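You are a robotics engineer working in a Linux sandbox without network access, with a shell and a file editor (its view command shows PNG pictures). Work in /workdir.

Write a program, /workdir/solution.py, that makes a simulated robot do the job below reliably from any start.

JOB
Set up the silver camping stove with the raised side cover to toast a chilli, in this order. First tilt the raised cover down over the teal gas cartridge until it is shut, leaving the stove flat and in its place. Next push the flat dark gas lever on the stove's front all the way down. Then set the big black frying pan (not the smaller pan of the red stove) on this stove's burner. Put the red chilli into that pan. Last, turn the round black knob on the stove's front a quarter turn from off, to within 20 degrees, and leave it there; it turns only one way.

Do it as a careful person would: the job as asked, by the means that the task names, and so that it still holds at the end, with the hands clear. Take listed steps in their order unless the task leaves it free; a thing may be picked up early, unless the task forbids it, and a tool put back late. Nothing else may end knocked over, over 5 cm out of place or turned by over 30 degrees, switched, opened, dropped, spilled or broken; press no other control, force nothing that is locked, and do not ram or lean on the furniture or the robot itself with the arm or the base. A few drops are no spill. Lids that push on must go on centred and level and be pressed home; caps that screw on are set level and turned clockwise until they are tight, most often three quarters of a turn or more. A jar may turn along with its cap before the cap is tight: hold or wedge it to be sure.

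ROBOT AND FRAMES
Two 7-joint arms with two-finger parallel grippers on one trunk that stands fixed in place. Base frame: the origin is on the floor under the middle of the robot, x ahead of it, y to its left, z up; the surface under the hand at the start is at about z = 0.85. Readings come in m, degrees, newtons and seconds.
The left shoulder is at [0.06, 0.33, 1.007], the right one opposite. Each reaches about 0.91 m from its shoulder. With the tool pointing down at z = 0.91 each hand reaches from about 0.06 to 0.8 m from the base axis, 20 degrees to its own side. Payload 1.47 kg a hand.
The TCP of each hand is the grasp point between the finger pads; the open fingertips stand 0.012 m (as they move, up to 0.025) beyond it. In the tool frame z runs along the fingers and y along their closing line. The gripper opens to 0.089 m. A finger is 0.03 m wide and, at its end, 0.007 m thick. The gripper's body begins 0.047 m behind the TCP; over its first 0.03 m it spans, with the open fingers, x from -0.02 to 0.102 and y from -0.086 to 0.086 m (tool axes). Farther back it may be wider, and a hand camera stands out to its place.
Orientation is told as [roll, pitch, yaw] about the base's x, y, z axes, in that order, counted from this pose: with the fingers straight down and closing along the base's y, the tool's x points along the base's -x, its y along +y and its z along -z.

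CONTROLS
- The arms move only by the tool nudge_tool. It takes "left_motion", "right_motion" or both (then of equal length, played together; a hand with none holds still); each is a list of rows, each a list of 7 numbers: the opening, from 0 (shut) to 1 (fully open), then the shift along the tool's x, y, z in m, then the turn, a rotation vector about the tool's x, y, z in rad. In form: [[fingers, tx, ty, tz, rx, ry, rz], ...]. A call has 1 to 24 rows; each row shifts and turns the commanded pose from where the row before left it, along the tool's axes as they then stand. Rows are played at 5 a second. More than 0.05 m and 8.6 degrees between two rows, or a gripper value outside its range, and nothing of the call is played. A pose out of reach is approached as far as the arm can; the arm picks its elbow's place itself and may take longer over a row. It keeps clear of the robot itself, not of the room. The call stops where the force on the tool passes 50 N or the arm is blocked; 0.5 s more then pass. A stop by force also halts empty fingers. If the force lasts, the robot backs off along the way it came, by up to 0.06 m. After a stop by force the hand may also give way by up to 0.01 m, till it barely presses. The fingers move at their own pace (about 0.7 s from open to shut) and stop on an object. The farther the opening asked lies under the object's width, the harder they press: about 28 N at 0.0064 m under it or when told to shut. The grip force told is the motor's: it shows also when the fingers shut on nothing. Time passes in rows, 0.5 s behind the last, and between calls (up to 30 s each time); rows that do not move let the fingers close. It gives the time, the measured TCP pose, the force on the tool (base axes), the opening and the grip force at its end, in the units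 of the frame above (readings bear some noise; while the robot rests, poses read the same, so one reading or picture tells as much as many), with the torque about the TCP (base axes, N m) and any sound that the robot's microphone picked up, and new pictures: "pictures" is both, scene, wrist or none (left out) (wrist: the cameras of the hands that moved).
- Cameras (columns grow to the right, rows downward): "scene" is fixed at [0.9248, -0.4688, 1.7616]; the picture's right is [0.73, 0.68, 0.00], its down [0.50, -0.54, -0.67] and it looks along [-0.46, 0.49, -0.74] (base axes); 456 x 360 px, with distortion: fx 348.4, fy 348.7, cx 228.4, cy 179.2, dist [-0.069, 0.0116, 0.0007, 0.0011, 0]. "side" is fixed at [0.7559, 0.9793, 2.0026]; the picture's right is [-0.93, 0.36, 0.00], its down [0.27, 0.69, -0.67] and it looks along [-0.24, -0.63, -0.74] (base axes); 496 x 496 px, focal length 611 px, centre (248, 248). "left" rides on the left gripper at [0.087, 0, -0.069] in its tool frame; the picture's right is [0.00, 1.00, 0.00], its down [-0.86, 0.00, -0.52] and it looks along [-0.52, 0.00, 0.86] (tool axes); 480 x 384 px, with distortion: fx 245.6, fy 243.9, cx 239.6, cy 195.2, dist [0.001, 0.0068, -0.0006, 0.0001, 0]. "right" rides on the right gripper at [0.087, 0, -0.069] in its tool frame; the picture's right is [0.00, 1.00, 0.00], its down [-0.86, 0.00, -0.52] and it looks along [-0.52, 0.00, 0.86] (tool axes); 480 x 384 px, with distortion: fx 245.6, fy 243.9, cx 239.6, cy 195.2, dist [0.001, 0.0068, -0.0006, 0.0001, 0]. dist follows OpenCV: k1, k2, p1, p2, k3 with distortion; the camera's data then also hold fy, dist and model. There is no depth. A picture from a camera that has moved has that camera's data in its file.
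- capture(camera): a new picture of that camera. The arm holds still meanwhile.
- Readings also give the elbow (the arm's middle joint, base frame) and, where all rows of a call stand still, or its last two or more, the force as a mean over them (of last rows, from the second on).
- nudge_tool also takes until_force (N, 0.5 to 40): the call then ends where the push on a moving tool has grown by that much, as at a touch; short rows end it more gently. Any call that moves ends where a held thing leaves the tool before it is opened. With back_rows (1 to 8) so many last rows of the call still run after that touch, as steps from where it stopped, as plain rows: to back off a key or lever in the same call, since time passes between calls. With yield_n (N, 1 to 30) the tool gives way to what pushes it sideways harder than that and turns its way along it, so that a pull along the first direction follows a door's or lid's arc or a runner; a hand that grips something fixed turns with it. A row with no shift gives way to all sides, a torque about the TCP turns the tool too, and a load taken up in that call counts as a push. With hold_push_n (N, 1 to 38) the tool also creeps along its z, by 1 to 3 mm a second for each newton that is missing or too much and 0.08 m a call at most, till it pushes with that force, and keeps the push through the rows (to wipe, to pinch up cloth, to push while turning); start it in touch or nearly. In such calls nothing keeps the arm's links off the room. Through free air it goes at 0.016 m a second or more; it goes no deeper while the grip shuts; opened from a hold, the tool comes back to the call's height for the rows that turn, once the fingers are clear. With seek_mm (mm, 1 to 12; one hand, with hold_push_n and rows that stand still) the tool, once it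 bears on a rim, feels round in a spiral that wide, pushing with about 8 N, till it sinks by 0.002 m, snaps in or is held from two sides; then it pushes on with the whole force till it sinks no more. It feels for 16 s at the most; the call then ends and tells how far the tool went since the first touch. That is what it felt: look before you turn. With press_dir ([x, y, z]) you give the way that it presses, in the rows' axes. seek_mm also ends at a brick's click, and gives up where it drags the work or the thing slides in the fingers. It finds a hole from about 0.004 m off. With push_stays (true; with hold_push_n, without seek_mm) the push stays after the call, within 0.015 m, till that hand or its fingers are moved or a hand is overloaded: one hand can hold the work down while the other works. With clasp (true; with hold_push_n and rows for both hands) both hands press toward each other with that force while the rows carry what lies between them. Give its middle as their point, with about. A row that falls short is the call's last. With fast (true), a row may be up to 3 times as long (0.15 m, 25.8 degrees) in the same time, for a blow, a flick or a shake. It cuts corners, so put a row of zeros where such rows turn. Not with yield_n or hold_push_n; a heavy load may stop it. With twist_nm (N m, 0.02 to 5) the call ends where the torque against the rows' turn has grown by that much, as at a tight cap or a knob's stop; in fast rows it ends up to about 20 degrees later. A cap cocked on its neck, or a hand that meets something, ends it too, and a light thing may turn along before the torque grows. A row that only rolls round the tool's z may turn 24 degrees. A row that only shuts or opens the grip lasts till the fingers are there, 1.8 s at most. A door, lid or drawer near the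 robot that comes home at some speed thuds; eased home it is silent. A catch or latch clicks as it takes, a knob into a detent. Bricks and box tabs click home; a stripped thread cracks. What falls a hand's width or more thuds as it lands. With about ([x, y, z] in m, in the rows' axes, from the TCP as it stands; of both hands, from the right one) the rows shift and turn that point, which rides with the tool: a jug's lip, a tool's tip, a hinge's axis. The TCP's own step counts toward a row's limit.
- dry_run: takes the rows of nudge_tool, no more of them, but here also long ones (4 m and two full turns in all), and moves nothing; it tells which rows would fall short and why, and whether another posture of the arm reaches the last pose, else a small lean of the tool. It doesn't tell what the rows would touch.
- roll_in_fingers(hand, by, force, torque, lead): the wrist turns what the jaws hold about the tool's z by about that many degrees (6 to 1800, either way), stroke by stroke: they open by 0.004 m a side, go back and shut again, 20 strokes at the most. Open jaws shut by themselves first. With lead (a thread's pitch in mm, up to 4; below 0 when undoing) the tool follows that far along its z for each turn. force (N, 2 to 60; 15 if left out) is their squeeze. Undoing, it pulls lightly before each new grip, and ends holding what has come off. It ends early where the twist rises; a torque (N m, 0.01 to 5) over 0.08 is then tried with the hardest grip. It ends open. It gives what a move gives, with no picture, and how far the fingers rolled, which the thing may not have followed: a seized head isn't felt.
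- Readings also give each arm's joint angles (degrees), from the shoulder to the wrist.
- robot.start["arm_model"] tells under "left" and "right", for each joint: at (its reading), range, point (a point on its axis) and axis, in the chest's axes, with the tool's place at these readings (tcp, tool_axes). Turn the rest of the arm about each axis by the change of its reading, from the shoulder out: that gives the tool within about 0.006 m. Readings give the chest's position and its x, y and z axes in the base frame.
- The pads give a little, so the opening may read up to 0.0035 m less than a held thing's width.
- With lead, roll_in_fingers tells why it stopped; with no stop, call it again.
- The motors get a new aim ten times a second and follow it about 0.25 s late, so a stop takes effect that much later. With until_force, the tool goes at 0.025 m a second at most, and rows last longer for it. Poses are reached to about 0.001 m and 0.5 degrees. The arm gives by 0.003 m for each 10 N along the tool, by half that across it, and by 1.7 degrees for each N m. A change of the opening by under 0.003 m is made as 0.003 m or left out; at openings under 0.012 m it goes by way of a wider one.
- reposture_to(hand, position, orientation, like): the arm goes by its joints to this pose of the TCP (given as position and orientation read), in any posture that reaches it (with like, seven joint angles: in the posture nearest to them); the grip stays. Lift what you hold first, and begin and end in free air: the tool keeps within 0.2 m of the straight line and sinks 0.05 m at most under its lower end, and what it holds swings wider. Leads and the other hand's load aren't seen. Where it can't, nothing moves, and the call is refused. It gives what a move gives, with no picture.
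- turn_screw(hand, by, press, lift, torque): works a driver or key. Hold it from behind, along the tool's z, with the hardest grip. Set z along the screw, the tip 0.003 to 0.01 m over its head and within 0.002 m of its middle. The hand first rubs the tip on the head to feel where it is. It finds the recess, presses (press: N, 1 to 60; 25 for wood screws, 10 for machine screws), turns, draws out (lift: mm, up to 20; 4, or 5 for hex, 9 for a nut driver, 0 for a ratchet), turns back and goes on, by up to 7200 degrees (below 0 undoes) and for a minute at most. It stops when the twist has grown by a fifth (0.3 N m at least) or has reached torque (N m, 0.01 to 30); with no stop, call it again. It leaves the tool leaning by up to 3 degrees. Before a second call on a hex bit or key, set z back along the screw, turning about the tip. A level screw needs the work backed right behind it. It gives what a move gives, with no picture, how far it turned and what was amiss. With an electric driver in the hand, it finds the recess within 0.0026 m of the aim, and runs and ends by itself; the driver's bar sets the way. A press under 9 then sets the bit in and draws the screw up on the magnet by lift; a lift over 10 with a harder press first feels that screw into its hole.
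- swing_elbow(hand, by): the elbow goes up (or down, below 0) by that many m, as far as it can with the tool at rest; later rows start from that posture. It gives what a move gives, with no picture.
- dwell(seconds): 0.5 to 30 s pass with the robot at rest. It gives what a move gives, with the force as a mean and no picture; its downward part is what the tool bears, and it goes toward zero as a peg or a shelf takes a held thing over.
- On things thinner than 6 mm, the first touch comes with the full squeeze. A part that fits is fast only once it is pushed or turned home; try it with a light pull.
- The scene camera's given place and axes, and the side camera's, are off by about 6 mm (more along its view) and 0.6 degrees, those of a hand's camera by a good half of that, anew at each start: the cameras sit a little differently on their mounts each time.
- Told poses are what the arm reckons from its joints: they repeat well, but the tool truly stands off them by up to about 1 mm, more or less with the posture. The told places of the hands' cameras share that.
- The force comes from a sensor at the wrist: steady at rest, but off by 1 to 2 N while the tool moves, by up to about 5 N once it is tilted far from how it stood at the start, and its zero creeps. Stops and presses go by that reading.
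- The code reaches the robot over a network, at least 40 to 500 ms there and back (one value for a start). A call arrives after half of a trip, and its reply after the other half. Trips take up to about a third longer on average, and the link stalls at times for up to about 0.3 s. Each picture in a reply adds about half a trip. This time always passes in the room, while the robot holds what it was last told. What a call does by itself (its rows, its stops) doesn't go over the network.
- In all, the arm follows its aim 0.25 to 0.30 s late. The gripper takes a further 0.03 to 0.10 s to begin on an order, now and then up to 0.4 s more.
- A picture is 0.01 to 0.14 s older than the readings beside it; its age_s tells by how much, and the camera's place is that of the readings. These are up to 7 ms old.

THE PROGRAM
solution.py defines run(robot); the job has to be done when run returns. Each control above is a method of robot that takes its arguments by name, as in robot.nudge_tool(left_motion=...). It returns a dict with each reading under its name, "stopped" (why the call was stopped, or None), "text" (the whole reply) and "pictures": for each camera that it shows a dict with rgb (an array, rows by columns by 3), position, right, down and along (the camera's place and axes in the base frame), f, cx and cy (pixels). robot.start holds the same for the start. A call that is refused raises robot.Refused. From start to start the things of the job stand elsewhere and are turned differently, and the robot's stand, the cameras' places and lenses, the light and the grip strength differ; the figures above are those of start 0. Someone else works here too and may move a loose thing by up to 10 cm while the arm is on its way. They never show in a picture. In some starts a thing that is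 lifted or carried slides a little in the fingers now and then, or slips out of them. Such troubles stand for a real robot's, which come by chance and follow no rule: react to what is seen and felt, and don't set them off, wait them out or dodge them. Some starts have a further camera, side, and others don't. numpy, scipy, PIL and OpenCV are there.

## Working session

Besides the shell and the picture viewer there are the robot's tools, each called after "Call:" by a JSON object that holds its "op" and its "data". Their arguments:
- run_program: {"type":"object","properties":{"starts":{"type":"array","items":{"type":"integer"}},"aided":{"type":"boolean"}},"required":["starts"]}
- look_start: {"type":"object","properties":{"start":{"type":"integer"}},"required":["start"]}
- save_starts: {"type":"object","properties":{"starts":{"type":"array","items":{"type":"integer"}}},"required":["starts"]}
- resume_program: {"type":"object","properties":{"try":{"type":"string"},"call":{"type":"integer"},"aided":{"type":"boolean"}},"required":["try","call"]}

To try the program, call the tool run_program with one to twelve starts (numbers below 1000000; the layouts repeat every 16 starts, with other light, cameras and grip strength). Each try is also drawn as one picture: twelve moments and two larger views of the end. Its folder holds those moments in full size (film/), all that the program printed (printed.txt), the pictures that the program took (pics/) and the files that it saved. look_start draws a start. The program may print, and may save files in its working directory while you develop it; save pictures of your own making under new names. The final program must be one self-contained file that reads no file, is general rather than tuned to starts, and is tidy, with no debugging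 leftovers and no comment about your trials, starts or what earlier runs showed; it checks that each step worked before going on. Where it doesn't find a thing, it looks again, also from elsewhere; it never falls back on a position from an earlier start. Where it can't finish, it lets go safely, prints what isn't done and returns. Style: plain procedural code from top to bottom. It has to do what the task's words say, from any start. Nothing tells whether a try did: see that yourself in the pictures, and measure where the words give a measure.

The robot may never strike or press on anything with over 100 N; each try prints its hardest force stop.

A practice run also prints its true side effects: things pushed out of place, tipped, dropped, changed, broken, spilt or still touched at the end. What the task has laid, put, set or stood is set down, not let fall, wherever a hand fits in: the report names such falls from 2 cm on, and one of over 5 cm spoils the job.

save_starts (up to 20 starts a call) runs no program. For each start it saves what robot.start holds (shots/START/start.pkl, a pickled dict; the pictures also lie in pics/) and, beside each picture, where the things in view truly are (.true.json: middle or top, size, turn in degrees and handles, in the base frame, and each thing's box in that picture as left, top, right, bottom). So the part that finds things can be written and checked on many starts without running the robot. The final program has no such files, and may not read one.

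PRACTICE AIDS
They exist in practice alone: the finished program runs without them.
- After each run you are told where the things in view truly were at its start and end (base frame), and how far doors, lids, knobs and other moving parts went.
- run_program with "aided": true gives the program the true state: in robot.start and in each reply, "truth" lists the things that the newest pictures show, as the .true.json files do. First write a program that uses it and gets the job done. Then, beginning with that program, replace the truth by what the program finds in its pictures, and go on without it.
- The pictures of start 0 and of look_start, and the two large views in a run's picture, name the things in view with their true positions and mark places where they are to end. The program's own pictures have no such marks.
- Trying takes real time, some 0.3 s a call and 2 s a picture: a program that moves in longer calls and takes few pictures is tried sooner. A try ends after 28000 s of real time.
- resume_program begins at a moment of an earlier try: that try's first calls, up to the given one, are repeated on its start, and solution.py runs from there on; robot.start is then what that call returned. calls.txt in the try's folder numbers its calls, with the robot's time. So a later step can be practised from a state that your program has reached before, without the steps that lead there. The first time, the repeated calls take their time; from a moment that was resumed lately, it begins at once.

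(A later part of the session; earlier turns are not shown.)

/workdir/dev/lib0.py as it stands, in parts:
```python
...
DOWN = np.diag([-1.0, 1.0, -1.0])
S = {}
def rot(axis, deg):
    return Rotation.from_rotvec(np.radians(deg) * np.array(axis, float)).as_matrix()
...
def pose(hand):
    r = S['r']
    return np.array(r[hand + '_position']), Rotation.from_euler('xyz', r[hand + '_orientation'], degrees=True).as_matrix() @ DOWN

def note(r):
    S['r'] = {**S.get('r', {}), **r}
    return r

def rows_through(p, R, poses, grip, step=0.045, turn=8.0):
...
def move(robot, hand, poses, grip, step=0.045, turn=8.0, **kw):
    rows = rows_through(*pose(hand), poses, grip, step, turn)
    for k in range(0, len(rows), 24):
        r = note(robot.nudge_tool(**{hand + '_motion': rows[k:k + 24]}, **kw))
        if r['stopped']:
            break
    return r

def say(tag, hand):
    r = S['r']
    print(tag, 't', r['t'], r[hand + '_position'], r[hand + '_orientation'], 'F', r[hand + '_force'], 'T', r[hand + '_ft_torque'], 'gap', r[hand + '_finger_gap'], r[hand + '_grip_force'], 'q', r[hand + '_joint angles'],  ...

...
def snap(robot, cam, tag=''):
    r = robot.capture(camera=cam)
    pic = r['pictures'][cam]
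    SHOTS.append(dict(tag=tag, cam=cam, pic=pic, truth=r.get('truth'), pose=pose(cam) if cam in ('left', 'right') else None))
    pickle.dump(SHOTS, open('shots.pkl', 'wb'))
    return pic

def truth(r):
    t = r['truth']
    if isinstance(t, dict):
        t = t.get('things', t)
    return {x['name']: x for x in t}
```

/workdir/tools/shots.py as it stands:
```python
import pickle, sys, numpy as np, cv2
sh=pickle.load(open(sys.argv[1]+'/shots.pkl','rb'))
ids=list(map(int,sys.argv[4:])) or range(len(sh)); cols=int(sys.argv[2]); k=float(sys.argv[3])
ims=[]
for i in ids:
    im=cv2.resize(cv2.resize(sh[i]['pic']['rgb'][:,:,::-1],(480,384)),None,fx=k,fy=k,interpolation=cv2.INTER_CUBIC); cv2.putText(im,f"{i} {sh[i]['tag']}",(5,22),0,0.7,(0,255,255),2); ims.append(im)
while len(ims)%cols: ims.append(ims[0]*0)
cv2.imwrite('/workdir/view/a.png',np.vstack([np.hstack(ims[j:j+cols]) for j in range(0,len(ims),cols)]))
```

View /workdir/view/a.png

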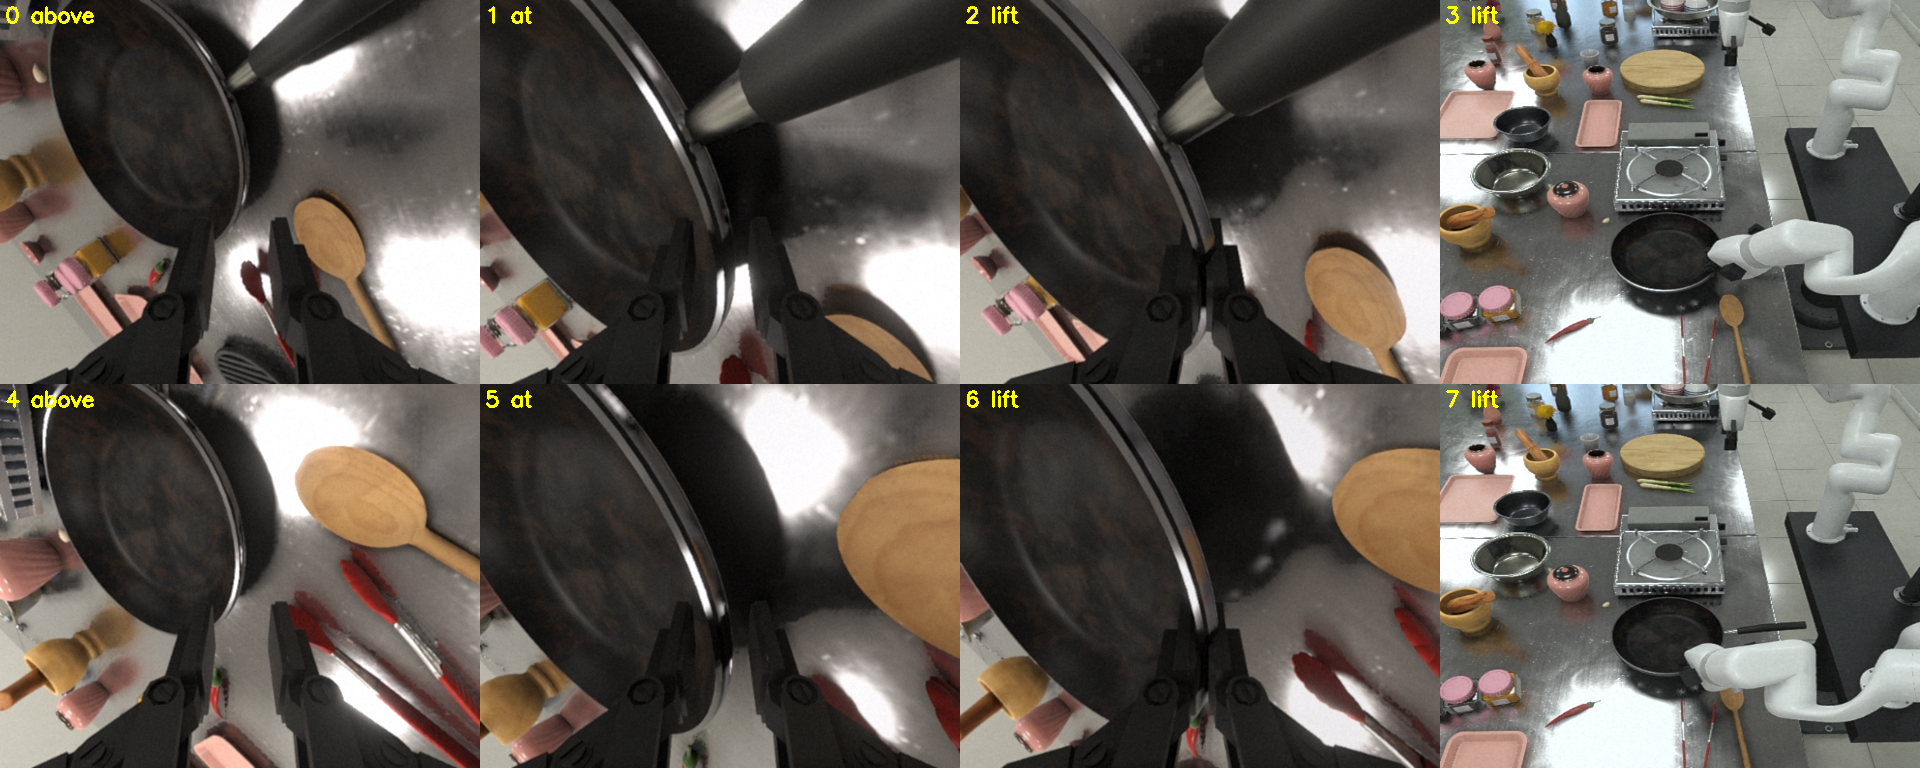

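```bash
cd /workdir; cat > dev/e5.py <<'E'
def run(robot):
    note(robot.start)
    T = truth(robot.capture(camera='scene'))
    st = T['silver stove']; yaw = st['yaw'] - 180
    Q = rot(Z, yaw); c = np.array([*st['centre'][:2], 0])
    W = lambda x, y, z: c + Q @ np.array([x, y, z])
    def show(tag, hand, name):
        t = truth(robot.capture(camera=hand)).get(name)
        say(tag, hand); print('     ', t and {k: t[k] for k in t if k in ('centre', 'yaw', 'tilt', 'foot_top_z', 'now')})
        return t
    t = T['frying pan']
    pan = np.array([*t['centre'][:2], 0]) - 0.0855 * rot(Z, t['yaw'])[:, 0]
    az = 150
    H = rot(Z, az - 90) @ rot(X, -30) @ DOWN
    e = rot(Z, az)[:, 0]
    g = pan + 0.1035 * e + 0.866 * Z - 0.0245 * H[:, 2]
    d = robot.dry_run(left_motion=rows_through(*pose('left'), [(g - 0.1 * H[:, 2], H), (g, H), (g + X, H)], 0.3, 1, 90)); print(d)
    d = robot.dry_run(left_motion=rows_through(*pose('left'), [(g - 0.1 * H[:, 2], H), (g, H)], 0.3, 1, 90)); print(d)
    move(robot, 'left', [(g - 0.1 * H[:, 2], H)], 0.3)
    move(robot, 'left', [(g, H)], 0.3, step=0.01)
    note(robot.nudge_tool(left_motion=[[0, 0, 0, 0, 0, 0, 0]] * 3))
    move(robot, 'left', [(g + 0.11 * Z, H)], 0, step=0.01); show('lift', 'left', 'frying pan')
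    g2 = g - pan + W(0, 0.035, 0.081)
    move(robot, 'left', [(g2 + 0.029 * Z, H)], 0, step=0.025); show('over', 'left', 'frying pan')
    snap(robot, 'left', 'over')
    move(robot, 'left', [(g2 - 0.01 * Z, H)], 0, step=0.003, until_force=4); show('down', 'left', 'frying pan')
    note(robot.nudge_tool(left_motion=[[0.25, 0, 0, 0, 0, 0, 0]] * 3))
    move(robot, 'left', [(pose('left')[0] - 0.08 * H[:, 2], H)], 0.25, step=0.015); show('off', 'left', 'frying pan')
    t = T['chilli']; ch = np.array(t['centre'])
    yw = (t['yaw'] + 0) % 180
    lean = rot(rot(Z, np.degrees(np.arctan2(ch[1] - 0.33, ch[0] - 0.06)))[:, 1], -10)
    H = lean @ rot(Z, yw) @ DOWN
    g = ch * [1, 1, 0] + 0.854 * Z - 0.024 * H[:, 2]
    move(robot, 'left', [(np.array([0.6, 0.3, 1.12]), rot(Z, yw) @ DOWN), (g - 0.1 * H[:, 2], H)], 0.45); say('above', 'left')
    snap(robot, 'left', 'above')
    move(robot, 'left', [(g, H)], 0.45, step=0.012); say('at', 'left')
    snap(robot, 'left', 'at')
    note(robot.nudge_tool(left_motion=[[0, 0, 0, 0, 0, 0, 0]] * 3)); show('shut', 'left', 'chilli')
    move(robot, 'left', [(g - 0.1 * H[:, 2], H)], 0, step=0.02); show('lift', 'left', 'chilli')
    snap(robot, 'left', 'lift')
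    H = rot(Z, 20) @ DOWN
    move(robot, 'left', [(np.array([0.66, 0.3, 1.05]), H), (W(0, 0.035, 1.05), H), (W(0, 0.035, 0.98), H)], 0)
    move(robot, 'left', [(W(0, 0.035, 0.955), H)], 0, step=0.003, until_force=2); show('down', 'left', 'chilli')
    note(robot.nudge_tool(left_motion=[[0.45, 0, 0, 0, 0, 0, 0]] * 3))
    move(robot, 'left', [(W(0, 0.035, 1.1), H)], 0.45, step=0.02); show('off', 'left', 'chilli')
    snap(robot, 'left', 'off')
    move(robot, 'left', [(np.array([0.45, 0.25, 1.2]), H)], 1)
    H = Q @ DOWN
    k = W(-0.159, -0.12, 0.885)
    move(robot, 'right', [(k + 0.2 * Z, H), (k + 0.07 * Z, H)], 0.35)
    snap(robot, 'right', 'knob')
    print('KNOB')
    move(robot, 'right', [(k + 0.011 * Z, H)], 0.35, step=0.01)
    note(robot.nudge_tool(right_motion=[[0, 0, 0, 0, 0, 0, 0]] * 3)); show('shut', 'right', 'silver stove knob')
    for a in (5, 10, 15, 20, 25, 30):
        M = rot(Q[:, 0], -a)
        r = move(robot, 'right', [(k + M @ (0.011 * Z), M @ H)], 0, turn=2.5); show(a, 'right', 'silver stove knob'); print([l for l in r['text'].split('\n') if 'hear' in l])
    snap(robot, 'right', 'knob30'); snap(robot, 'side', 'knob30')
    note(robot.nudge_tool(right_motion=[[0.3, 0, 0, 0, 0, 0, 0]] * 3))
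    move(robot, 'right', [(k + M @ (0.07 * Z), M @ H), (k + 0.07 * Z, H)], 0.3, step=0.015); show('off', 'right', 'silver stove knob')
    snap(robot, 'right', 'knob30')
E
cat dev/lib0.py dev/e5.py > solution.py
```

```text
(no output)
```

Call:
{"op": "resume_program", "data": {"try": "runs/003_start1", "call": 40, "aided": true}}

```text
start 1: the program ran to its end; ended at 134 s after 56 calls; force stops 0; side effects: cold chilli broken; picture: runs/006_start1/film.png
truly, at the start (base frame, m): silver stove cartridge cover middle [0.562, -0.266, 0.96], turned to 70.0 degrees (shut 0.0, open 110.0); silver stove gas lever middle [0.417, -0.146, 0.898], slid to 0.0 (shut 0.0, open 0.022); frying pan middle [0.485, 0.25, 0.884], turned 180.0 degrees; silver stove ring top [0.565, -0.058, 0.931], turned 180.0 degrees; chilli middle [0.759, 0.435, 0.86], turned -148.0 degrees; silver stove knob middle [0.42, -0.213, 0.885], turned to 0.0 degrees (shut 0.0, open 140.0); silver stove middle [0.565, -0.093, 0.894], turned 180.0 degrees; silver stove gas valve middle [0.463, -0.213, 0.895], slid to 0.0 (shut 0.0, open 0.011); gas cartridge middle [0.565, -0.213, 0.902], turned 7.0 degrees
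truly, at the end (base frame, m): silver stove cartridge cover middle [0.563, -0.215, 0.934], turned to -0.0 degrees (shut 0.0, open 110.0); silver stove gas lever middle [0.417, -0.147, 0.876], slid to 0.022 (shut 0.0, open 0.022); frying pan middle [0.483, -0.059, 0.965], turned -176.0 degrees; silver stove ring top [0.565, -0.059, 0.931], turned -180.0 degrees; chilli middle [0.563, -0.056, 0.942], turned -154.0 degrees; silver stove knob middle [0.42, -0.214, 0.885], turned to 51.1 degrees (shut 0.0, open 140.0); silver stove middle [0.565, -0.094, 0.894], turned -180.0 degrees; silver stove gas valve middle [0.475, -0.214, 0.895], slid to 0.011 (shut 0.0, open 0.011); lemongrass stalk middle [0.569, -0.479, 0.858], turned 167.0 degrees; lemongrass stalk middle [0.579, -0.514, 0.857], turned 172.0 degrees; narrow tray middle [0.778, -0.361, 0.858], turned 180.0 degrees; wooden spoon middle [0.43, 0.5, 0.858], turned -85.0 degrees
truly, parts that move: silver stove cartridge cover turns from 0 (shut) to 110 (open) degrees: 70 at the start, -0 to 70 on the way, -0 at the end; silver stove gas lever slides from 0 (shut) to 22 (open) mm: 0 at the start, 0 to 22 on the way, 22 at the end; silver stove knob turns from 0 (shut) to 140 (open) degrees: 0 at the start, 0 to 51.1 on the way, 51.1 at the end; silver stove gas valve slides from 0 (shut) to 11 (open) mm: 0 at the start, 0 to 11 on the way, 11 at the end; silver stove valve pin slides from 0 (shut) to 4 (open) mm: 3.6 at the start, 3.6 to 3.6 on the way, 3.6 at the end
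, 20.0] F [0.2, 0.0, 0.6] T [0.0, 0.04, 0.01] gap 0.0097 26.0 q [56.9, 37.8, -30.3, 69.0, 18.5, 77.7, -132.0] stop stopped in row 8 (left hand): the force on the tool changed by as much as was asked; the commanded pose now lies on the row's line, as far along as the tool got {}
      {'centre': [0.563, -0.056, 0.949], 'yaw': -154.0, 'tilt': 62, 'foot_top_z': [0.926, 0.972]}
off t 105.4 [0.5637, -0.0566, 1.0896] [0.0, -0.2, 20.0] F [0.2, 0.0, 0.6] T [0.01, 0.03, 0.0] gap 0.0405 0.0 q [41.9, 50.7, -20.6, 21.4, 16.5, 108.9, -126.0] stop None {}
      {'centre': [0.563, -0.056, 0.942], 'yaw': -155.0, 'tilt': 74, 'foot_top_z': [0.926, 0.957]}
KNOB
shut t 115.7 [0.4056, -0.2135, 0.8964] [0.1, -0.2, 0.2] F [-3.2, -0.4, 0.8] T [-0.02, 0.04, -0.03] gap 0.008 25.8 q [82.6, -30.8, -60.9, 143.1, -32.1, 57.2, -136.1] stop None {}
      {'centre': [0.42, -0.214, 0.885], 'now': 0.4}
5 t 117.6 [0.4059, -0.2125, 0.8964] [-5.1, 0.2, 0.0] F [-5.9, -4.2, 2.7] T [-0.03, -0.01, 0.11] gap 0.008 26.0 q [84.4, -26.3, -60.0, 141.1, -31.7, 59.8, -134.4] stop None {}
      {'centre': [0.42, -0.214, 0.885], 'now': 4.8}
[]
10 t 119.4 [0.4058, -0.2112, 0.8963] [-10.1, 0.1, -0.1] F [-5.6, -3.6, 4.8] T [-0.06, 0.02, 0.03] gap 0.008 25.7 q [85.8, -22.1, -58.9, 139.4, -31.5, 62.0, -132.8] stop None {}
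      {'centre': [0.42, -0.214, 0.885], 'now': 9.6}
[]
15 t 121.1 [0.4058, -0.2104, 0.8961] [-14.8, 0.0, -0.2] F [-5.2, -4.3, 5.2] T [-0.05, 0.27, 0.0] gap 0.008 26.3 q [87.2, -17.9, -58.2, 137.8, -31.2, 64.0, -131.6] stop None {}
      {'centre': [0.42, -0.214, 0.885], 'now': 14.3}
[]
20 t 123.0 [0.4058, -0.2094, 0.8957] [-20.0, 0.0, 0.1] F [-5.9, -4.4, 5.6] T [-0.03, 0.12, -0.15] gap 0.008 26.4 q [88.7, -13.0, -57.7, 135.9, -30.5, 66.2, -131.0] stop None {}
      {'centre': [0.42, -0.214, 0.885], 'now': 19.5}
[]
25 t 125.0 [0.406, -0.2083, 0.8952] [-25.2, 0.0, -0.1] F [-10.1, -5.6, 10.4] T [-0.1, 0.06, 0.06] gap 0.008 25.5 q [90.0, -7.7, -57.3, 133.9, -29.3, 68.3, -130.7] stop None {}
      {'centre': [0.42, -0.214, 0.885], 'now': 24.7}
[]
30 t 126.7 [0.4057, -0.2074, 0.8947] [-30.0, 0.0, 0.0] F [-9.2, -4.9, 9.7] T [-0.07, 0.29, -0.16] gap 0.008 25.4 q [90.9, -2.6, -56.7, 132.0, -28.3, 70.2, -130.8] stop None {}
      {'centre': [0.42, -0.214, 0.885], 'now': 29.5}
[]
off t 132.7 [0.4077, -0.2114, 0.9539] [0.0, -0.4, 0.2] F [0.2, 0.5, -0.2] T [-0.07, 0.02, 0.01] gap 0.0269 0.0 q [82.6, -36.0, -55.2, 136.8, -31.5, 68.7, -134.6] stop None {}
      {'centre': [0.42, -0.214, 0.885], 'now': 51.1}
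```

```bash
cd /workdir; cut -c1-700 runs/006_start1/printed.txt | sed 's/ stop None {}//' | head -26; python3 tools/shots.py runs/006_start1 5 0.8
```

```text
{'stopped': None, 'text': 'left hand would fall short: row 3 (row 3: the arm is stretched; short by 0.591 m and 0.0 degrees; no clear posture reaches the last pose from here)', 'left hand would fall short': 'row 3 (row 3: the arm is stretched; short by 0.591 m and 0.0 degrees; no clear posture reaches the last pose from here)', 'truth': [{'name': 'silver stove cartridge cover', 'centre': [0.562, -0.215, 0.934], 'handles': [[0.477, -0.182, 0.951]], 'moves': 'turns', 'axis': [1.0, 0.0, 0.0], 'pivot': [0.565, -0.259, 0.91], 'now': -0.0, 'shut_open': [0.0, 110.0]}, {'name': 'silver stove gas lever', 'centre': [0.417, -0.146, 0.876], 'handles': [[0.414, -0.146, 0.876]], 'moves': 'slides', 'axis':
{'stopped': None, 'text': 'every row is in reach', 'every row is in reach': '', 'truth': [{'name': 'silver stove cartridge cover', 'centre': [0.562, -0.215, 0.934], 'handles': [[0.477, -0.182, 0.951]], 'moves': 'turns', 'axis': [1.0, 0.0, 0.0], 'pivot': [0.565, -0.259, 0.91], 'now': -0.0, 'shut_open': [0.0, 110.0]}, {'name': 'silver stove gas lever', 'centre': [0.417, -0.146, 0.876], 'handles': [[0.414, -0.146, 0.876]], 'moves': 'slides', 'axis': [0.0, 0.0, -1.0], 'now': 0.022, 'shut_open': [0.0, 0.022]}, {'name': 'frying pan', 'centre': [0.485, 0.25, 0.884], 'size': [0.411, 0.24, 0.069], 'yaw': 180.0, 'tilt': 0, 'foot_top_z': [0.85, 0.919]}, {'name': 'silver stove ring', 'top': [0.565, -0.0
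lift t 67.2 [0.4693, 0.3091, 0.9968] [-30.2, 0.3, 60.2] F [0.0, 0.3, -5.6] T [0.25, 0.33, -0.05] gap 0.0032 23.6 q [40.2, -39.5, -41.3, 149.8, -17.7, 35.4, -107.7]
      {'centre': [0.485, 0.251, 0.994], 'yaw': -176.0, 'tilt': 1, 'foot_top_z': [0.958, 1.03]}
over t 71.3 [0.4642, -0.0006, 0.996] [-30.0, 0.1, 59.9] F [0.0, 0.5, -5.0] T [0.25, 0.37, -0.05] gap 0.0032 23.8 q [50.8, -8.5, -10.5, 132.9, -14.4, 26.5, -68.9]
      {'centre': [0.481, -0.059, 0.991], 'yaw': -176.0, 'tilt': 0, 'foot_top_z': [0.956, 1.027]}
down t 75.4 [0.4653, 0.0002, 0.9703] [-30.2, 0.0, 59.9] F [0.2, 0.2, -2.2] T [0.28, 0.33, -0.08] gap 0.0032 22.9 q [50.0, -6.3, -10.3, 135.2, -15.8, 21.8, -67.6] stop stopped in row 11 (left hand): the force on the tool changed by as much as was asked; the commanded pose now lies on the row's line, as far along as the tool got {}
      {'centre': [0.482, -0.058, 0.965], 'yaw': -176.0, 'tilt': 0, 'foot_top_z': [0.929, 1.002]}
off t 79.5 [0.431, 0.0205, 1.0396] [-30.0, -0.1, 59.9] F [0.2, 0.7, 0.2] T [-0.06, 0.02, -0.08] gap 0.0221 0.1 q [50.4, -19.0, -8.4, 135.2, -15.0, 35.0, -68.3]
      {'centre': [0.483, -0.058, 0.965], 'yaw': -176.0, 'tilt': 0, 'foot_top_z': [0.931, 1.0]}
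above t 84.5 [0.7356, 0.432, 0.9772] [-4.3, -8.9, 32.8] F [0.0, 0.1, 0.3] T [-0.01, 0.0, -0.02] gap 0.04 0.1 q [13.9, 41.0, -37.1, 66.7, 26.2, 69.8, -168.5]
at t 87.8 [0.7563, 0.4347, 0.8778] [-4.0, -9.6, 32.2] F [0.6, 0.1, 2.3] T [0.02, 0.01, -0.03] gap 0.04 0.1 q [12.9, 49.3, -34.6, 69.6, 30.0, 59.0, -171.0]
shut t 90.1 [0.7549, 0.4352, 0.8776] [-3.8, -9.4, 32.2] F [-1.6, 1.6, 3.1] T [-0.08, 0.03, -0.05] gap 0.0099 25.9 q [12.9, 49.2, -34.7, 69.7, 29.8, 59.1, -171.1]
      {'centre': [0.755, 0.438, 0.863], 'yaw': -143.0, 'tilt': 59, 'foot_top_z': [0.849, 0.877]}
lift t 92.6 [0.738, 0.4319, 0.9748] [-3.8, -9.1, 32.2] F [-0.3, 0.5, -0.1] T [-0.05, -0.04, -0.03] gap 0.0097 25.6 q [14.1, 42.0, -37.7, 65.9, 26.6, 70.0, -169.1]
      {'centre': [0.738, 0.434, 0.961], 'yaw': -143.0, 'tilt': 59, 'foot_top_z': [0.947, 0.975]}
down t 100.6 [0.5647, -0.0587, 0.9637] [-0.2, 0.0, 20.0] F [0.2, 0.0, 0.6] T [0.0, 0.04, 0.01] gap 0.0097 26.0 q [56.9, 37.8, -30.3, 69.0, 18.5, 77.7, -132.0] stop stopped in row 8 (left hand): the force on the tool changed by as much as was asked; the commanded pose now lies on the row's line, as far along as the tool got {}
      {'centre': [0.563, -0.056, 0.949], 'yaw': -154.0, 'tilt': 62, 'foot_top_z': [0.926, 0.972]}
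off t 105.4 [0.5637, -0.0566, 1.0896] [0.0, -0.2, 20.0] F [0.2, 0.0, 0.6] T [0.01, 0.03, 0.0] gap 0.0405 0.0 q [41.9, 50.7, -20.6, 21.4, 16.5, 108.9, -126.0]
      {'centre': [0.563, -0.056, 0.942], 'yaw': -155.0, 'tilt': 74, 'foot_top_z': [0.926, 0.957]}
KNOB
shut t 115.7 [0.4056, -0.2135, 0.8964] [0.1, -0.2, 0.2] F [-3.2, -0.4, 0.8] T [-0.02, 0.04, -0.03] gap 0.008 25.8 q [82.6, -30.8, -60.9, 143.1, -32.1, 57.2, -136.1]
      {'centre': [0.42, -0.214, 0.885], 'now': 0.4}
5 t 117.6 [0.4059, -0.2125, 0.8964] [-5.1, 0.2, 0.0] F [-5.9, -4.2, 2.7] T [-0.03, -0.01, 0.11] gap 0.008 26.0 q [84.4, -26.3, -60.0, 141.1, -31.7, 59.8, -134.4]
      {'centre': [0.42, -0.214, 0.885], 'now': 4.8}
[]
```

View /workdir/view/a.png

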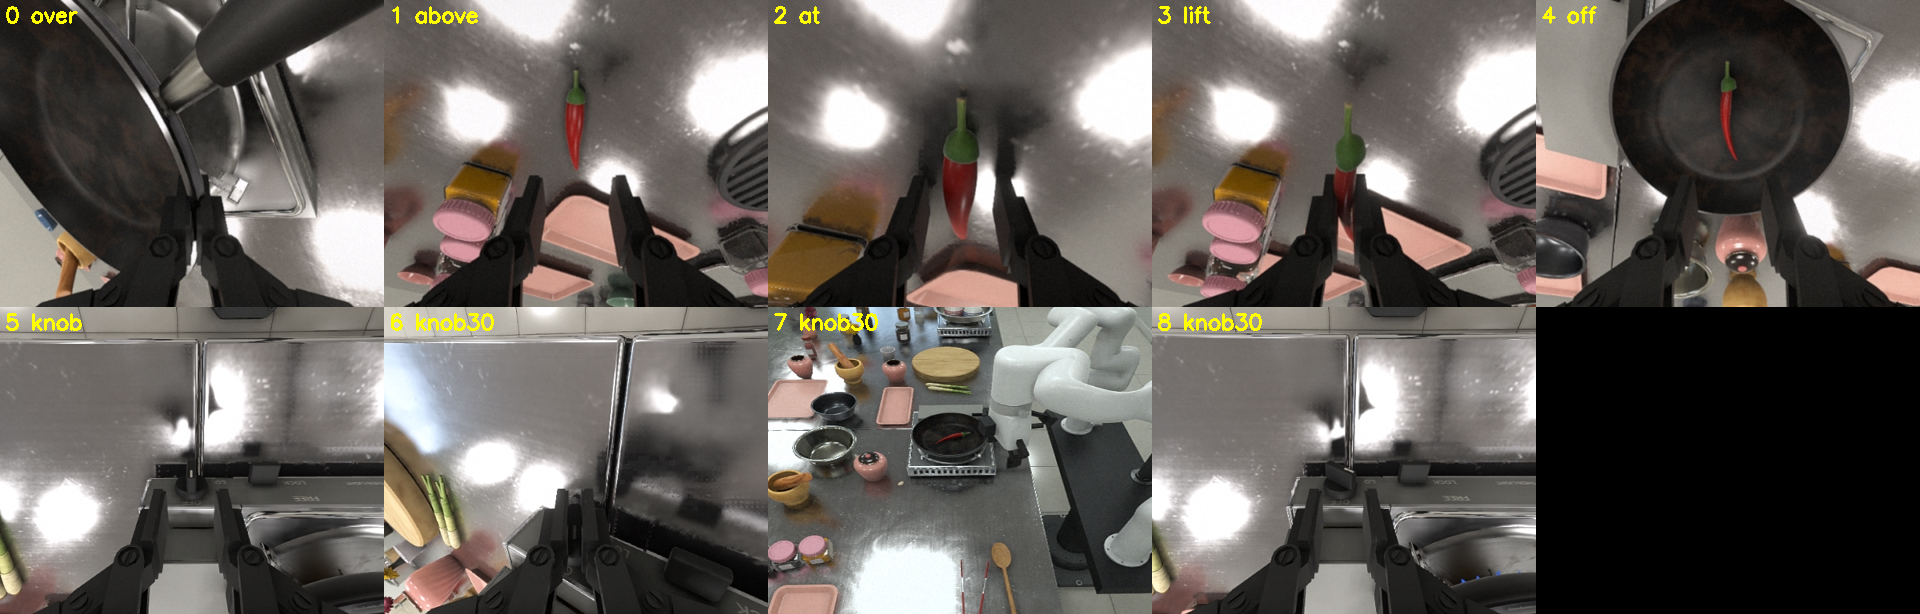

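```bash
cd /workdir; cat runs/006_start1/calls.txt | sed -n '38,100p' | tr '\n' ';'; cat > dev/e6.py <<'E'
def run(robot):
    note(robot.start)
    def show(tag, hand, name):
        t = truth(robot.capture(camera=hand)).get(name)
        r = S['r']
        print(tag, r['left_position'], 'F', r['left_force'], 'gap', r['left_finger_gap'], r['left_grip_force'], t and {k: t[k] for k in t if k not in ('name', 'size', 'box')}, [l for l in r['text'].split('\n') if 'hear' in l])
        return t
    t = truth(robot.capture(camera='scene'))['chilli']; ch = np.array(t['centre'])
    ch = ch + 0.005 * rot(Z, t['yaw'])[:, 0]
    yw = (t['yaw'] + 0) % 180
    lean = rot(rot(Z, np.degrees(np.arctan2(ch[1] - 0.33, ch[0] - 0.06)))[:, 1], -10)
    H = lean @ rot(Z, yw) @ DOWN
    g = ch * [1, 1, 0] + 0.8555 * Z - 0.024 * H[:, 2]
    move(robot, 'left', [(np.array([0.6, 0.3, 1.12]), rot(Z, yw) @ DOWN), (g - 0.1 * H[:, 2], H)], 0.45); say('above', 'left')
    move(robot, 'left', [(g - 0.06 * H[:, 2], H)], 0.45); snap(robot, 'left')
    move(robot, 'left', [(g, H)], 0.45, step=0.012); say('at', 'left'); snap(robot, 'left')
    for mm in (20, 18, 17, 16, 15, 14):
        o = mm / 88.8
        note(robot.nudge_tool(left_motion=[[0.3, 0, 0, 0, 0, 0, 0]] * 2))
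        note(robot.nudge_tool(left_motion=[[o, 0, 0, 0, 0, 0, 0]] * 3)); show(mm, 'left', 'chilli')
    move(robot, 'left', [(g + 0.008 * Z, H)], o, step=0.003); show('lift', 'left', 'chilli')
    snap(robot, 'left')
E
cat dev/lib0.py dev/e6.py > solution.py
```

```text
38 52.9 s nudge_tool;39 53.2 s capture;40 55.7 s nudge_tool;41 56.0 s capture;42 56.5 s dry_run;43 56.8 s dry_run;44 59.6 s nudge_tool;45 62.5 s nudge_tool;46 64.1 s nudge_tool;47 67.2 s nudge_tool;48 67.5 s capture;49 71.3 s nudge_tool;50 71.6 s capture;51 72.1 s capture;52 75.4 s nudge_tool;53 75.7 s capture;54 77.5 s nudge_tool;55 79.5 s nudge_tool;56 79.8 s capture;57 84.5 s nudge_tool;58 84.8 s capture;59 87.8 s nudge_tool;60 88.1 s capture;61 90.1 s nudge_tool;62 90.4 s capture;63 92.6 s nudge_tool;64 92.9 s capture;65 93.4 s capture;66 98.2 s nudge_tool;67 100.6 s nudge_tool;68 100.9 s capture;69 103.0 s nudge_tool;70 105.4 s nudge_tool;71 105.7 s capture;72 106.2 s capture;73 109.0 s nudge_tool;74 111.3 s nudge_tool;75 111.6 s capture;76 113.8 s nudge_tool;77 115.7 s nudge_tool;78 116.0 s capture;79 117.6 s nudge_tool;80 118.0 s capture;81 119.4 s nudge_tool;82 119.7 s capture;83 121.1 s nudge_tool;84 121.4 s capture;85 123.0 s nudge_tool;86 123.4 s capture;87 125.0 s nudge_tool;88 125.3 s capture;89 126.7 s nudge_tool;90 127.0 s capture;91 127.5 s capture;92 128.0 s capture;93 130.2 s nudge_tool;94 132.7 s nudge_tool;95 133.0 s capture;96 133.5 s capture;
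```

Call:
{"op": "resume_program", "data": {"try": "runs/003_start1", "call": 40, "aided": true}}

```text
start 1: the program ran to its end; ended at 90 s after 27 calls; force stops 0; side effects: cold chilli is still touched; picture: runs/007_start1/film.png
truly, at the start (base frame, m): silver stove cartridge cover middle [0.562, -0.266, 0.96], turned to 70.0 degrees (shut 0.0, open 110.0); silver stove gas lever middle [0.417, -0.146, 0.898], slid to 0.0 (shut 0.0, open 0.022); frying pan middle [0.485, 0.25, 0.884], turned 180.0 degrees; silver stove ring top [0.565, -0.058, 0.931], turned 180.0 degrees; chilli middle [0.759, 0.435, 0.86], turned -148.0 degrees; silver stove knob middle [0.42, -0.213, 0.885], turned to 0.0 degrees (shut 0.0, open 140.0); silver stove middle [0.565, -0.093, 0.894], turned 180.0 degrees; silver stove gas valve middle [0.463, -0.213, 0.895], slid to 0.0 (shut 0.0, open 0.011); gas cartridge middle [0.565, -0.213, 0.902], turned 7.0 degrees
truly, at the end (base frame, m): silver stove cartridge cover middle [0.562, -0.215, 0.934], turned to -0.0 degrees (shut 0.0, open 110.0); silver stove gas lever middle [0.417, -0.146, 0.876], slid to 0.022 (shut 0.0, open 0.022); frying pan middle [0.485, 0.25, 0.884], turned 180.0 degrees; silver stove ring top [0.565, -0.058, 0.931], turned 180.0 degrees; chilli middle [0.759, 0.436, 0.867], turned -148.0 degrees; silver stove knob middle [0.42, -0.213, 0.885], turned to 0.0 degrees (shut 0.0, open 140.0); silver stove middle [0.565, -0.093, 0.894], turned 180.0 degrees; turmeric jar middle [0.908, 0.378, 0.885], turned -168.0 degrees; jar lid middle [0.908, 0.378, 0.915], turned -168.0 degrees; clove jar middle [0.978, 0.394, 0.885], turned -168.0 degrees; jar lid middle [0.978,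 0.394, 0.915], turned -168.0 degrees; trivet middle [0.66, 0.65, 0.859], turned 180.0 degrees; small tray middle [0.908, 0.612, 0.858], turned 180.0 degrees; tongs middle [0.534, 0.543, 0.865], turned -95.0 degrees; cardamom jar middle [1.053, 0.407, 0.901], turned -173.0 degrees; jar lid middle [1.053, 0.407, 0.946], turned -173.0 degrees
truly, parts that move: silver stove cartridge cover turns from 0 (shut) to 110 (open) degrees: 70 at the start, -0 to 70 on the way, -0 at the end; silver stove gas lever slides from 0 (shut) to 22 (open) mm: 0 at the start, 0 to 22 on the way, 22 at the end; silver stove knob turns from 0 (shut) to 140 (open) degrees: 0 at the start, 0 to 0 on the way, 0 at the end; silver stove gas valve slides from 0 (shut) to 11 (open) mm: 0 at the start, 0 to 11 on the way, 11 at the end
above t 60.0 [0.7342, 0.428, 0.9792] [-4.0, -9.3, 32.0] F [0.2, 0.7, 0.5] T [-0.1, 0.04, -0.04] gap 0.0396 0.0 q [19.1, 43.1, -45.8, 67.2, 32.3, 71.3, -171.8] stop None {}
at t 64.3 [0.7502, 0.4319, 0.8799] [-4.0, -9.2, 32.5] F [0.1, 0.2, 0.6] T [-0.02, 0.02, -0.02] gap 0.0396 0.1 q [18.0, 50.7, -42.8, 70.9, 37.0, 61.1, -174.0] stop None {}
20 [0.7503, 0.4318, 0.8799] F [0.2, 0.4, 0.6] gap 0.0196 0.1 {'centre': [0.759, 0.435, 0.86], 'yaw': -148.0, 'tilt': 0, 'foot_top_z': [0.85, 0.87]} []
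18 [0.7503, 0.4317, 0.8799] F [0.2, 0.2, 0.7] gap 0.0177 0.1 {'centre': [0.759, 0.436, 0.86], 'yaw': -149.0, 'tilt': 0, 'foot_top_z': [0.85, 0.87]} []
17 [0.7503, 0.4318, 0.8799] F [0.0, 0.1, 0.7] gap 0.0173 0.7 {'centre': [0.759, 0.436, 0.86], 'yaw': -149.0, 'tilt': 0, 'foot_top_z': [0.85, 0.87]} []
16 [0.7503, 0.4318, 0.8799] F [0.1, 0.3, 0.6] gap 0.0163 0.9 {'centre': [0.759, 0.436, 0.86], 'yaw': -148.0, 'tilt': 0, 'foot_top_z': [0.85, 0.87]} []
15 [0.7503, 0.4318, 0.8799] F [-0.1, 0.4, 0.7] gap 0.0156 1.0 {'centre': [0.759, 0.436, 0.86], 'yaw': -148.0, 'tilt': 1, 'foot_top_z': [0.85, 0.87]} []
14 [0.7503, 0.4317, 0.8799] F [0.0, 0.3, 0.7] gap 0.0156 2.3 {'centre': [0.759, 0.436, 0.86], 'yaw': -148.0, 'tilt': 1, 'foot_top_z': [0.85, 0.87]} []
lift [0.7508, 0.4323, 0.8872] F [0.4, 0.6, 0.6] gap 0.0156 2.2 {'centre': [0.759, 0.436, 0.867], 'yaw': -148.0, 'tilt': 0, 'foot_top_z': [0.857, 0.877]} []
```

```bash
cd /workdir; sed -i 's/for mm in (20, 18, 17, 16, 15, 14):/for mm in (14, 13, 12.2, 11, 10):/' dev/e6.py; cat dev/lib0.py dev/e6.py > solution.py
```

```text
(no output)
```

Call:
{"op": "resume_program", "data": {"try": "runs/003_start1", "call": 40, "aided": true}}

```text
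start 1: the program ran to its end; ended at 86 s after 24 calls; force stops 0; side effects: cold chilli is still touched; picture: runs/008_start1/film.png
truly, at the start (base frame, m): silver stove cartridge cover middle [0.562, -0.266, 0.96], turned to 70.0 degrees (shut 0.0, open 110.0); silver stove gas lever middle [0.417, -0.146, 0.898], slid to 0.0 (shut 0.0, open 0.022); frying pan middle [0.485, 0.25, 0.884], turned 180.0 degrees; silver stove ring top [0.565, -0.058, 0.931], turned 180.0 degrees; chilli middle [0.759, 0.435, 0.86], turned -148.0 degrees; silver stove knob middle [0.42, -0.213, 0.885], turned to 0.0 degrees (shut 0.0, open 140.0); silver stove middle [0.565, -0.093, 0.894], turned 180.0 degrees; silver stove gas valve middle [0.463, -0.213, 0.895], slid to 0.0 (shut 0.0, open 0.011); gas cartridge middle [0.565, -0.213, 0.902], turned 7.0 degrees
truly, at the end (base frame, m): silver stove cartridge cover middle [0.562, -0.215, 0.934], turned to -0.0 degrees (shut 0.0, open 110.0); silver stove gas lever middle [0.417, -0.146, 0.876], slid to 0.022 (shut 0.0, open 0.022); frying pan middle [0.485, 0.25, 0.884], turned 180.0 degrees; silver stove ring top [0.565, -0.058, 0.931], turned 180.0 degrees; chilli middle [0.757, 0.438, 0.863], turned -142.0 degrees; silver stove knob middle [0.42, -0.213, 0.885], turned to 0.0 degrees (shut 0.0, open 140.0); silver stove middle [0.565, -0.093, 0.894], turned 180.0 degrees; turmeric jar middle [0.908, 0.378, 0.885], turned -168.0 degrees; jar lid middle [0.908, 0.378, 0.915], turned -168.0 degrees; clove jar middle [0.978, 0.394, 0.885], turned -168.0 degrees; jar lid middle [0.978, 0.394, 0.915], turned -168.0 degrees; trivet middle [0.66, 0.65, 0.859], turned 180.0 degrees; small tray middle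 [0.908, 0.612, 0.858], turned 180.0 degrees; tongs middle [0.534, 0.543, 0.865], turned -95.0 degrees; cardamom jar middle [1.053, 0.407, 0.901], turned -173.0 degrees; jar lid middle [1.053, 0.407, 0.946], turned -173.0 degrees
truly, parts that move: silver stove cartridge cover turns from 0 (shut) to 110 (open) degrees: 70 at the start, -0 to 70 on the way, -0 at the end; silver stove gas lever slides from 0 (shut) to 22 (open) mm: 0 at the start, 0 to 22 on the way, 22 at the end; silver stove knob turns from 0 (shut) to 140 (open) degrees: 0 at the start, 0 to 0 on the way, 0 at the end; silver stove gas valve slides from 0 (shut) to 11 (open) mm: 0 at the start, 0 to 11 on the way, 11 at the end
above t 60.0 [0.7342, 0.428, 0.9792] [-4.0, -9.3, 32.0] F [0.2, 0.7, 0.5] T [-0.1, 0.04, -0.04] gap 0.0396 0.0 q [19.1, 43.1, -45.8, 67.2, 32.3, 71.3, -171.8] stop None {}
at t 64.3 [0.7502, 0.4319, 0.8799] [-4.0, -9.2, 32.5] F [0.1, 0.2, 0.6] T [-0.02, 0.02, -0.02] gap 0.0396 0.1 q [18.0, 50.7, -42.8, 70.9, 37.0, 61.1, -174.0] stop None {}
14 [0.7503, 0.4317, 0.88] F [0.1, 0.4, 0.6] gap 0.0163 6.3 {'centre': [0.759, 0.436, 0.86], 'yaw': -149.0, 'tilt': 6, 'foot_top_z': [0.849, 0.871]} []
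13 [0.7503, 0.4317, 0.88] F [0.0, 0.4, 0.7] gap 0.0131 0.1 {'centre': [0.756, 0.438, 0.857], 'yaw': -142.0, 'tilt': 60, 'foot_top_z': [0.841, 0.872]} []
12.2 [0.7503, 0.4317, 0.8801] F [0.0, 0.4, 0.7] gap 0.0124 0.2 {'centre': [0.756, 0.438, 0.857], 'yaw': -142.0, 'tilt': 61, 'foot_top_z': [0.841, 0.872]} []
11 [0.7503, 0.4317, 0.88] F [0.1, 0.6, 0.8] gap 0.0124 3.2 {'centre': [0.756, 0.438, 0.857], 'yaw': -142.0, 'tilt': 60, 'foot_top_z': [0.841, 0.872]} []
10 [0.7503, 0.4317, 0.88] F [-0.2, 0.4, 0.4] gap 0.012 8.7 {'centre': [0.756, 0.438, 0.857], 'yaw': -142.0, 'tilt': 60, 'foot_top_z': [0.841, 0.872]} []
lift [0.7508, 0.4323, 0.8868] F [-0.1, 0.3, 0.6] gap 0.012 8.6 {'centre': [0.757, 0.438, 0.863], 'yaw': -142.0, 'tilt': 60, 'foot_top_z': [0.848, 0.879]} []
```

```bash
cd /workdir; cat > dev/e7.py <<'E'
def run(robot):
    note(robot.start)
    def show(tag, hand, name):
        t = truth(robot.capture(camera=hand)).get(name)
        r = S['r']
        print(tag, 'z', r['left_position'][2], 'Fz', r['left_force'][2], 'gap', r['left_finger_gap'], r['left_grip_force'], t['centre'], t['yaw'], t['tilt'], [l for l in r['text'].split('\n') if 'hear' in l])
        return t
    for off in (0.022, 0.012, 0.03):
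        print('=== off', off)
        t = truth(robot.capture(camera='scene'))['chilli']; ch = np.array(t['centre'])
        ch = ch + off * rot(Z, t['yaw'])[:, 0]
        yw = (t['yaw'] + 0) % 180
        H = rot(Z, yw) @ DOWN
        g = ch * [1, 1, 0] + 0.852 * Z - 0.0245 * H[:, 2]
        move(robot, 'left', [(g - 0.15 * H[:, 2], H), (g - 0.04 * H[:, 2], H)], 0.45); snap(robot, 'left')
        move(robot, 'left', [(g, H)], 0.45, step=0.012); snap(robot, 'left')
        for mm in np.arange(19, 8, -1.0):
            o = mm / 88.8
            note(robot.nudge_tool(left_motion=[[o + 0.05, 0, 0, 0, 0, 0, 0]] + [[o, 0, 0, 0, 0, 0, 0]] * 2)); show(mm, 'left', 'chilli')
            if S['r']['left_grip_force'] > 7: break
        move(robot, 'left', [(g + 0.015 * Z, H)], o, step=0.003); show('lift', 'left', 'chilli')
        snap(robot, 'left')
        move(robot, 'left', [(g, H)], o, step=0.003)
        note(robot.nudge_tool(left_motion=[[0.45, 0, 0, 0, 0, 0, 0]] * 2))
        move(robot, 'left', [(g + 0.05 * Z, H)], 0.45, step=0.02); show('off', 'left', 'chilli'); snap(robot, 'left')
E
cat dev/lib0.py dev/e7.py > solution.py
```

```text
(no output)
```

Call:
{"op": "run_program", "data": {"starts": [3], "aided": true}}

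```text
start 3: the program ran to its end; ended at 81 s after 99 calls; force stops 0; side effects: stove lever was not taken as far as it goes; picture: runs/009_start3/film.png
truly, at the start (base frame, m): silver stove cartridge cover middle [0.512, -0.316, 0.96], turned to 70.0 degrees (shut 0.0, open 110.0); silver stove gas lever middle [0.367, -0.196, 0.898], slid to 0.0 (shut 0.0, open 0.022); frying pan middle [0.435, 0.2, 0.884], turned 180.0 degrees; silver stove ring top [0.515, -0.108, 0.931], turned 180.0 degrees; chilli middle [0.587, 0.462, 0.86], turned -140.0 degrees; silver stove knob middle [0.37, -0.263, 0.885], turned to 0.0 degrees (shut 0.0, open 140.0); silver stove middle [0.515, -0.143, 0.894], turned 180.0 degrees; chopping block middle [0.538, -0.755, 0.87], turned 180.0 degrees; lemongrass stalk middle [0.529, -0.564, 0.857], turned 172.0 degrees; lemongrass stalk middle [0.52, -0.529, 0.858], turned 167.0 degrees
truly, at the end (base frame, m): silver stove cartridge cover middle [0.512, -0.316, 0.96], turned to 70.0 degrees (shut 0.0, open 110.0); silver stove gas lever middle [0.367, -0.196, 0.898], slid to 0.0 (shut 0.0, open 0.022); frying pan middle [0.435, 0.2, 0.884], turned 180.0 degrees; silver stove ring top [0.515, -0.108, 0.931], turned 180.0 degrees; chilli middle [0.565, 0.38, 0.856], turned -124.0 degrees; silver stove knob middle [0.37, -0.263, 0.885], turned to 0.0 degrees (shut 0.0, open 140.0); silver stove middle [0.515, -0.143, 0.894], turned 180.0 degrees; tongs middle [0.484, 0.493, 0.865], turned -95.0 degrees; wooden spoon middle [0.38, 0.45, 0.858], turned -85.0 degrees; trivet middle [0.61, 0.6, 0.859], turned -180.0 degrees; jar lid middle [0.857, 0.328, 0.915], turned -168.0 degrees; turmeric jar middle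 [0.857, 0.328, 0.885], turned -168.0 degrees; small tray middle [0.858, 0.562, 0.858], turned -180.0 degrees; jar lid middle [0.928, 0.344, 0.915], turned -168.0 degrees; clove jar middle [0.928, 0.344, 0.885], turned -168.0 degrees; fish sauce bottle middle [0.55, 0.76, 0.939], turned 90.0 degrees
truly, parts that move: silver stove cartridge cover turns from 0 (shut) to 110 (open) degrees: 70 at the start, 70 to 70 on the way, 70 at the end; silver stove gas lever slides from 0 (shut) to 22 (open) mm: 0 at the start, 0 to 0 on the way, 0 at the end; silver stove knob turns from 0 (shut) to 140 (open) degrees: 0 at the start, 0 to 0 on the way, 0 at the end
 0.1 [0.587, 0.462, 0.86] -140.0 0 []
18.0 z 0.8772 Fz 0.1 gap 0.0176 0.8 [0.587, 0.462, 0.86] -140.0 1 []
17.0 z 0.8772 Fz 0.0 gap 0.0176 0.7 [0.587, 0.462, 0.86] -140.0 0 []
16.0 z 0.8772 Fz 0.1 gap 0.016 0.1 [0.587, 0.462, 0.86] -139.0 0 []
15.0 z 0.8772 Fz 0.0 gap 0.0157 1.1 [0.587, 0.462, 0.86] -139.0 0 []
14.0 z 0.8772 Fz 0.0 gap 0.0157 2.0 [0.587, 0.462, 0.86] -139.0 0 []
13.0 z 0.8772 Fz 0.1 gap 0.0148 4.3 [0.587, 0.462, 0.86] -139.0 0 []
12.0 z 0.8772 Fz 0.1 gap 0.0148 7.2 [0.587, 0.462, 0.86] -139.0 0 []
lift z 0.8915 Fz -0.1 gap 0.0148 7.0 [0.588, 0.462, 0.875] -139.0 0 []
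off z 0.9261 Fz 0.0 gap 0.04 0.0 [0.588, 0.463, 0.86] -139.0 0 []
=== off 0.012
19.0 z 0.8759 Fz -0.1 gap 0.0193 0.0 [0.57, 0.376, 0.856] -136.0 63 []
18.0 z 0.876 Fz 0.0 gap 0.0179 0.2 [0.57, 0.376, 0.856] -136.0 63 []
17.0 z 0.876 Fz 0.1 gap 0.0168 0.1 [0.57, 0.376, 0.856] -136.0 63 []
16.0 z 0.876 Fz -0.1 gap 0.0157 0.1 [0.57, 0.376, 0.856] -136.0 63 []
15.0 z 0.876 Fz 0.0 gap 0.0148 0.2 [0.57, 0.376, 0.856] -136.0 63 []
14.0 z 0.876 Fz 0.0 gap 0.014 0.1 [0.57, 0.376, 0.856] -136.0 63 []
13.0 z 0.876 Fz -0.1 gap 0.0129 0.0 [0.57, 0.376, 0.856] -136.0 63 []
12.0 z 0.8759 Fz -0.1 gap 0.012 0.2 [0.57, 0.376, 0.856] -136.0 63 []
11.0 z 0.876 Fz -0.1 gap 0.0104 0.0 [0.57, 0.376, 0.856] -136.0 63 []
10.0 z 0.876 Fz 0.2 gap 0.0092 0.0 [0.57, 0.376, 0.856] -136.0 63 []
9.0 z 0.876 Fz 0.0 gap 0.0087 0.1 [0.57, 0.376, 0.856] -136.0 63 []
lift z 0.8922 Fz 0.1 gap 0.0087 0.1 [0.57, 0.376, 0.856] -136.0 63 []
off z 0.9269 Fz -0.1 gap 0.0395 0.0 [0.57, 0.376, 0.856] -136.0 63 []
=== off 0.03
19.0 z 0.8761 Fz 0.1 gap 0.0188 0.1 [0.57, 0.376, 0.856] -135.0 63 []
18.0 z 0.8761 Fz 0.2 gap 0.0176 0.0 [0.571, 0.376, 0.856] -135.0 63 []
17.0 z 0.8761 Fz 0.1 gap 0.0168 0.1 [0.57, 0.376, 0.856] -133.0 63 []
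16.0 z 0.8761 Fz 0.1 gap 0.0157 0.1 [0.569, 0.377, 0.856] -130.0 63 []
15.0 z 0.8761 Fz 0.1 gap 0.0148 0.0 [0.569, 0.377, 0.856] -129.0 63 []
14.0 z 0.8761 Fz 0.1 gap 0.014 0.1 [0.567, 0.379, 0.856] -125.0 63 []
13.0 z 0.8761 Fz 0.1 gap 0.0132 0.8 [0.566, 0.379, 0.856] -124.0 63 []
12.0 z 0.8761 Fz 0.0 gap 0.0132 2.0 [0.566, 0.379, 0.856] -124.0 63 []
11.0 z 0.8761 Fz 0.1 gap 0.0132 4.4 [0.566, 0.379, 0.856] -124.0 63 []
10.0 z 0.876 Fz 0.1 gap 0.0129 6.1 [0.566, 0.379, 0.856] -124.0 63 []
9.0 z 0.876 Fz 0.0 gap 0.0129 8.9 [0.566, 0.379, 0.856] -124.0 63 []
lift z 0.8916 Fz -0.2 gap 0.0129 9.5 [0.566, 0.38, 0.872] -124.0 63 []
off z 0.9264 Fz 0.0 gap 0.04 0.1 [0.565, 0.38, 0.856] -124.0 63 []
```

```bash
cd /workdir; head -12 runs/009_start3/printed.txt; python3 tools/shots.py runs/009_start3 4 0.9 0 1 2 3 4 5 6 7
```

```text
=== off 0.022
19.0 z 0.8772 Fz 0.0 gap 0.0185 0.1 [0.587, 0.462, 0.86] -140.0 0 []
18.0 z 0.8772 Fz 0.1 gap 0.0176 0.8 [0.587, 0.462, 0.86] -140.0 1 []
17.0 z 0.8772 Fz 0.0 gap 0.0176 0.7 [0.587, 0.462, 0.86] -140.0 0 []
16.0 z 0.8772 Fz 0.1 gap 0.016 0.1 [0.587, 0.462, 0.86] -139.0 0 []
15.0 z 0.8772 Fz 0.0 gap 0.0157 1.1 [0.587, 0.462, 0.86] -139.0 0 []
14.0 z 0.8772 Fz 0.0 gap 0.0157 2.0 [0.587, 0.462, 0.86] -139.0 0 []
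13.0 z 0.8772 Fz 0.1 gap 0.0148 4.3 [0.587, 0.462, 0.86] -139.0 0 []
12.0 z 0.8772 Fz 0.1 gap 0.0148 7.2 [0.587, 0.462, 0.86] -139.0 0 []
lift z 0.8915 Fz -0.1 gap 0.0148 7.0 [0.588, 0.462, 0.875] -139.0 0 []
off z 0.9261 Fz 0.0 gap 0.04 0.0 [0.588, 0.463, 0.86] -139.0 0 []
=== off 0.012
```

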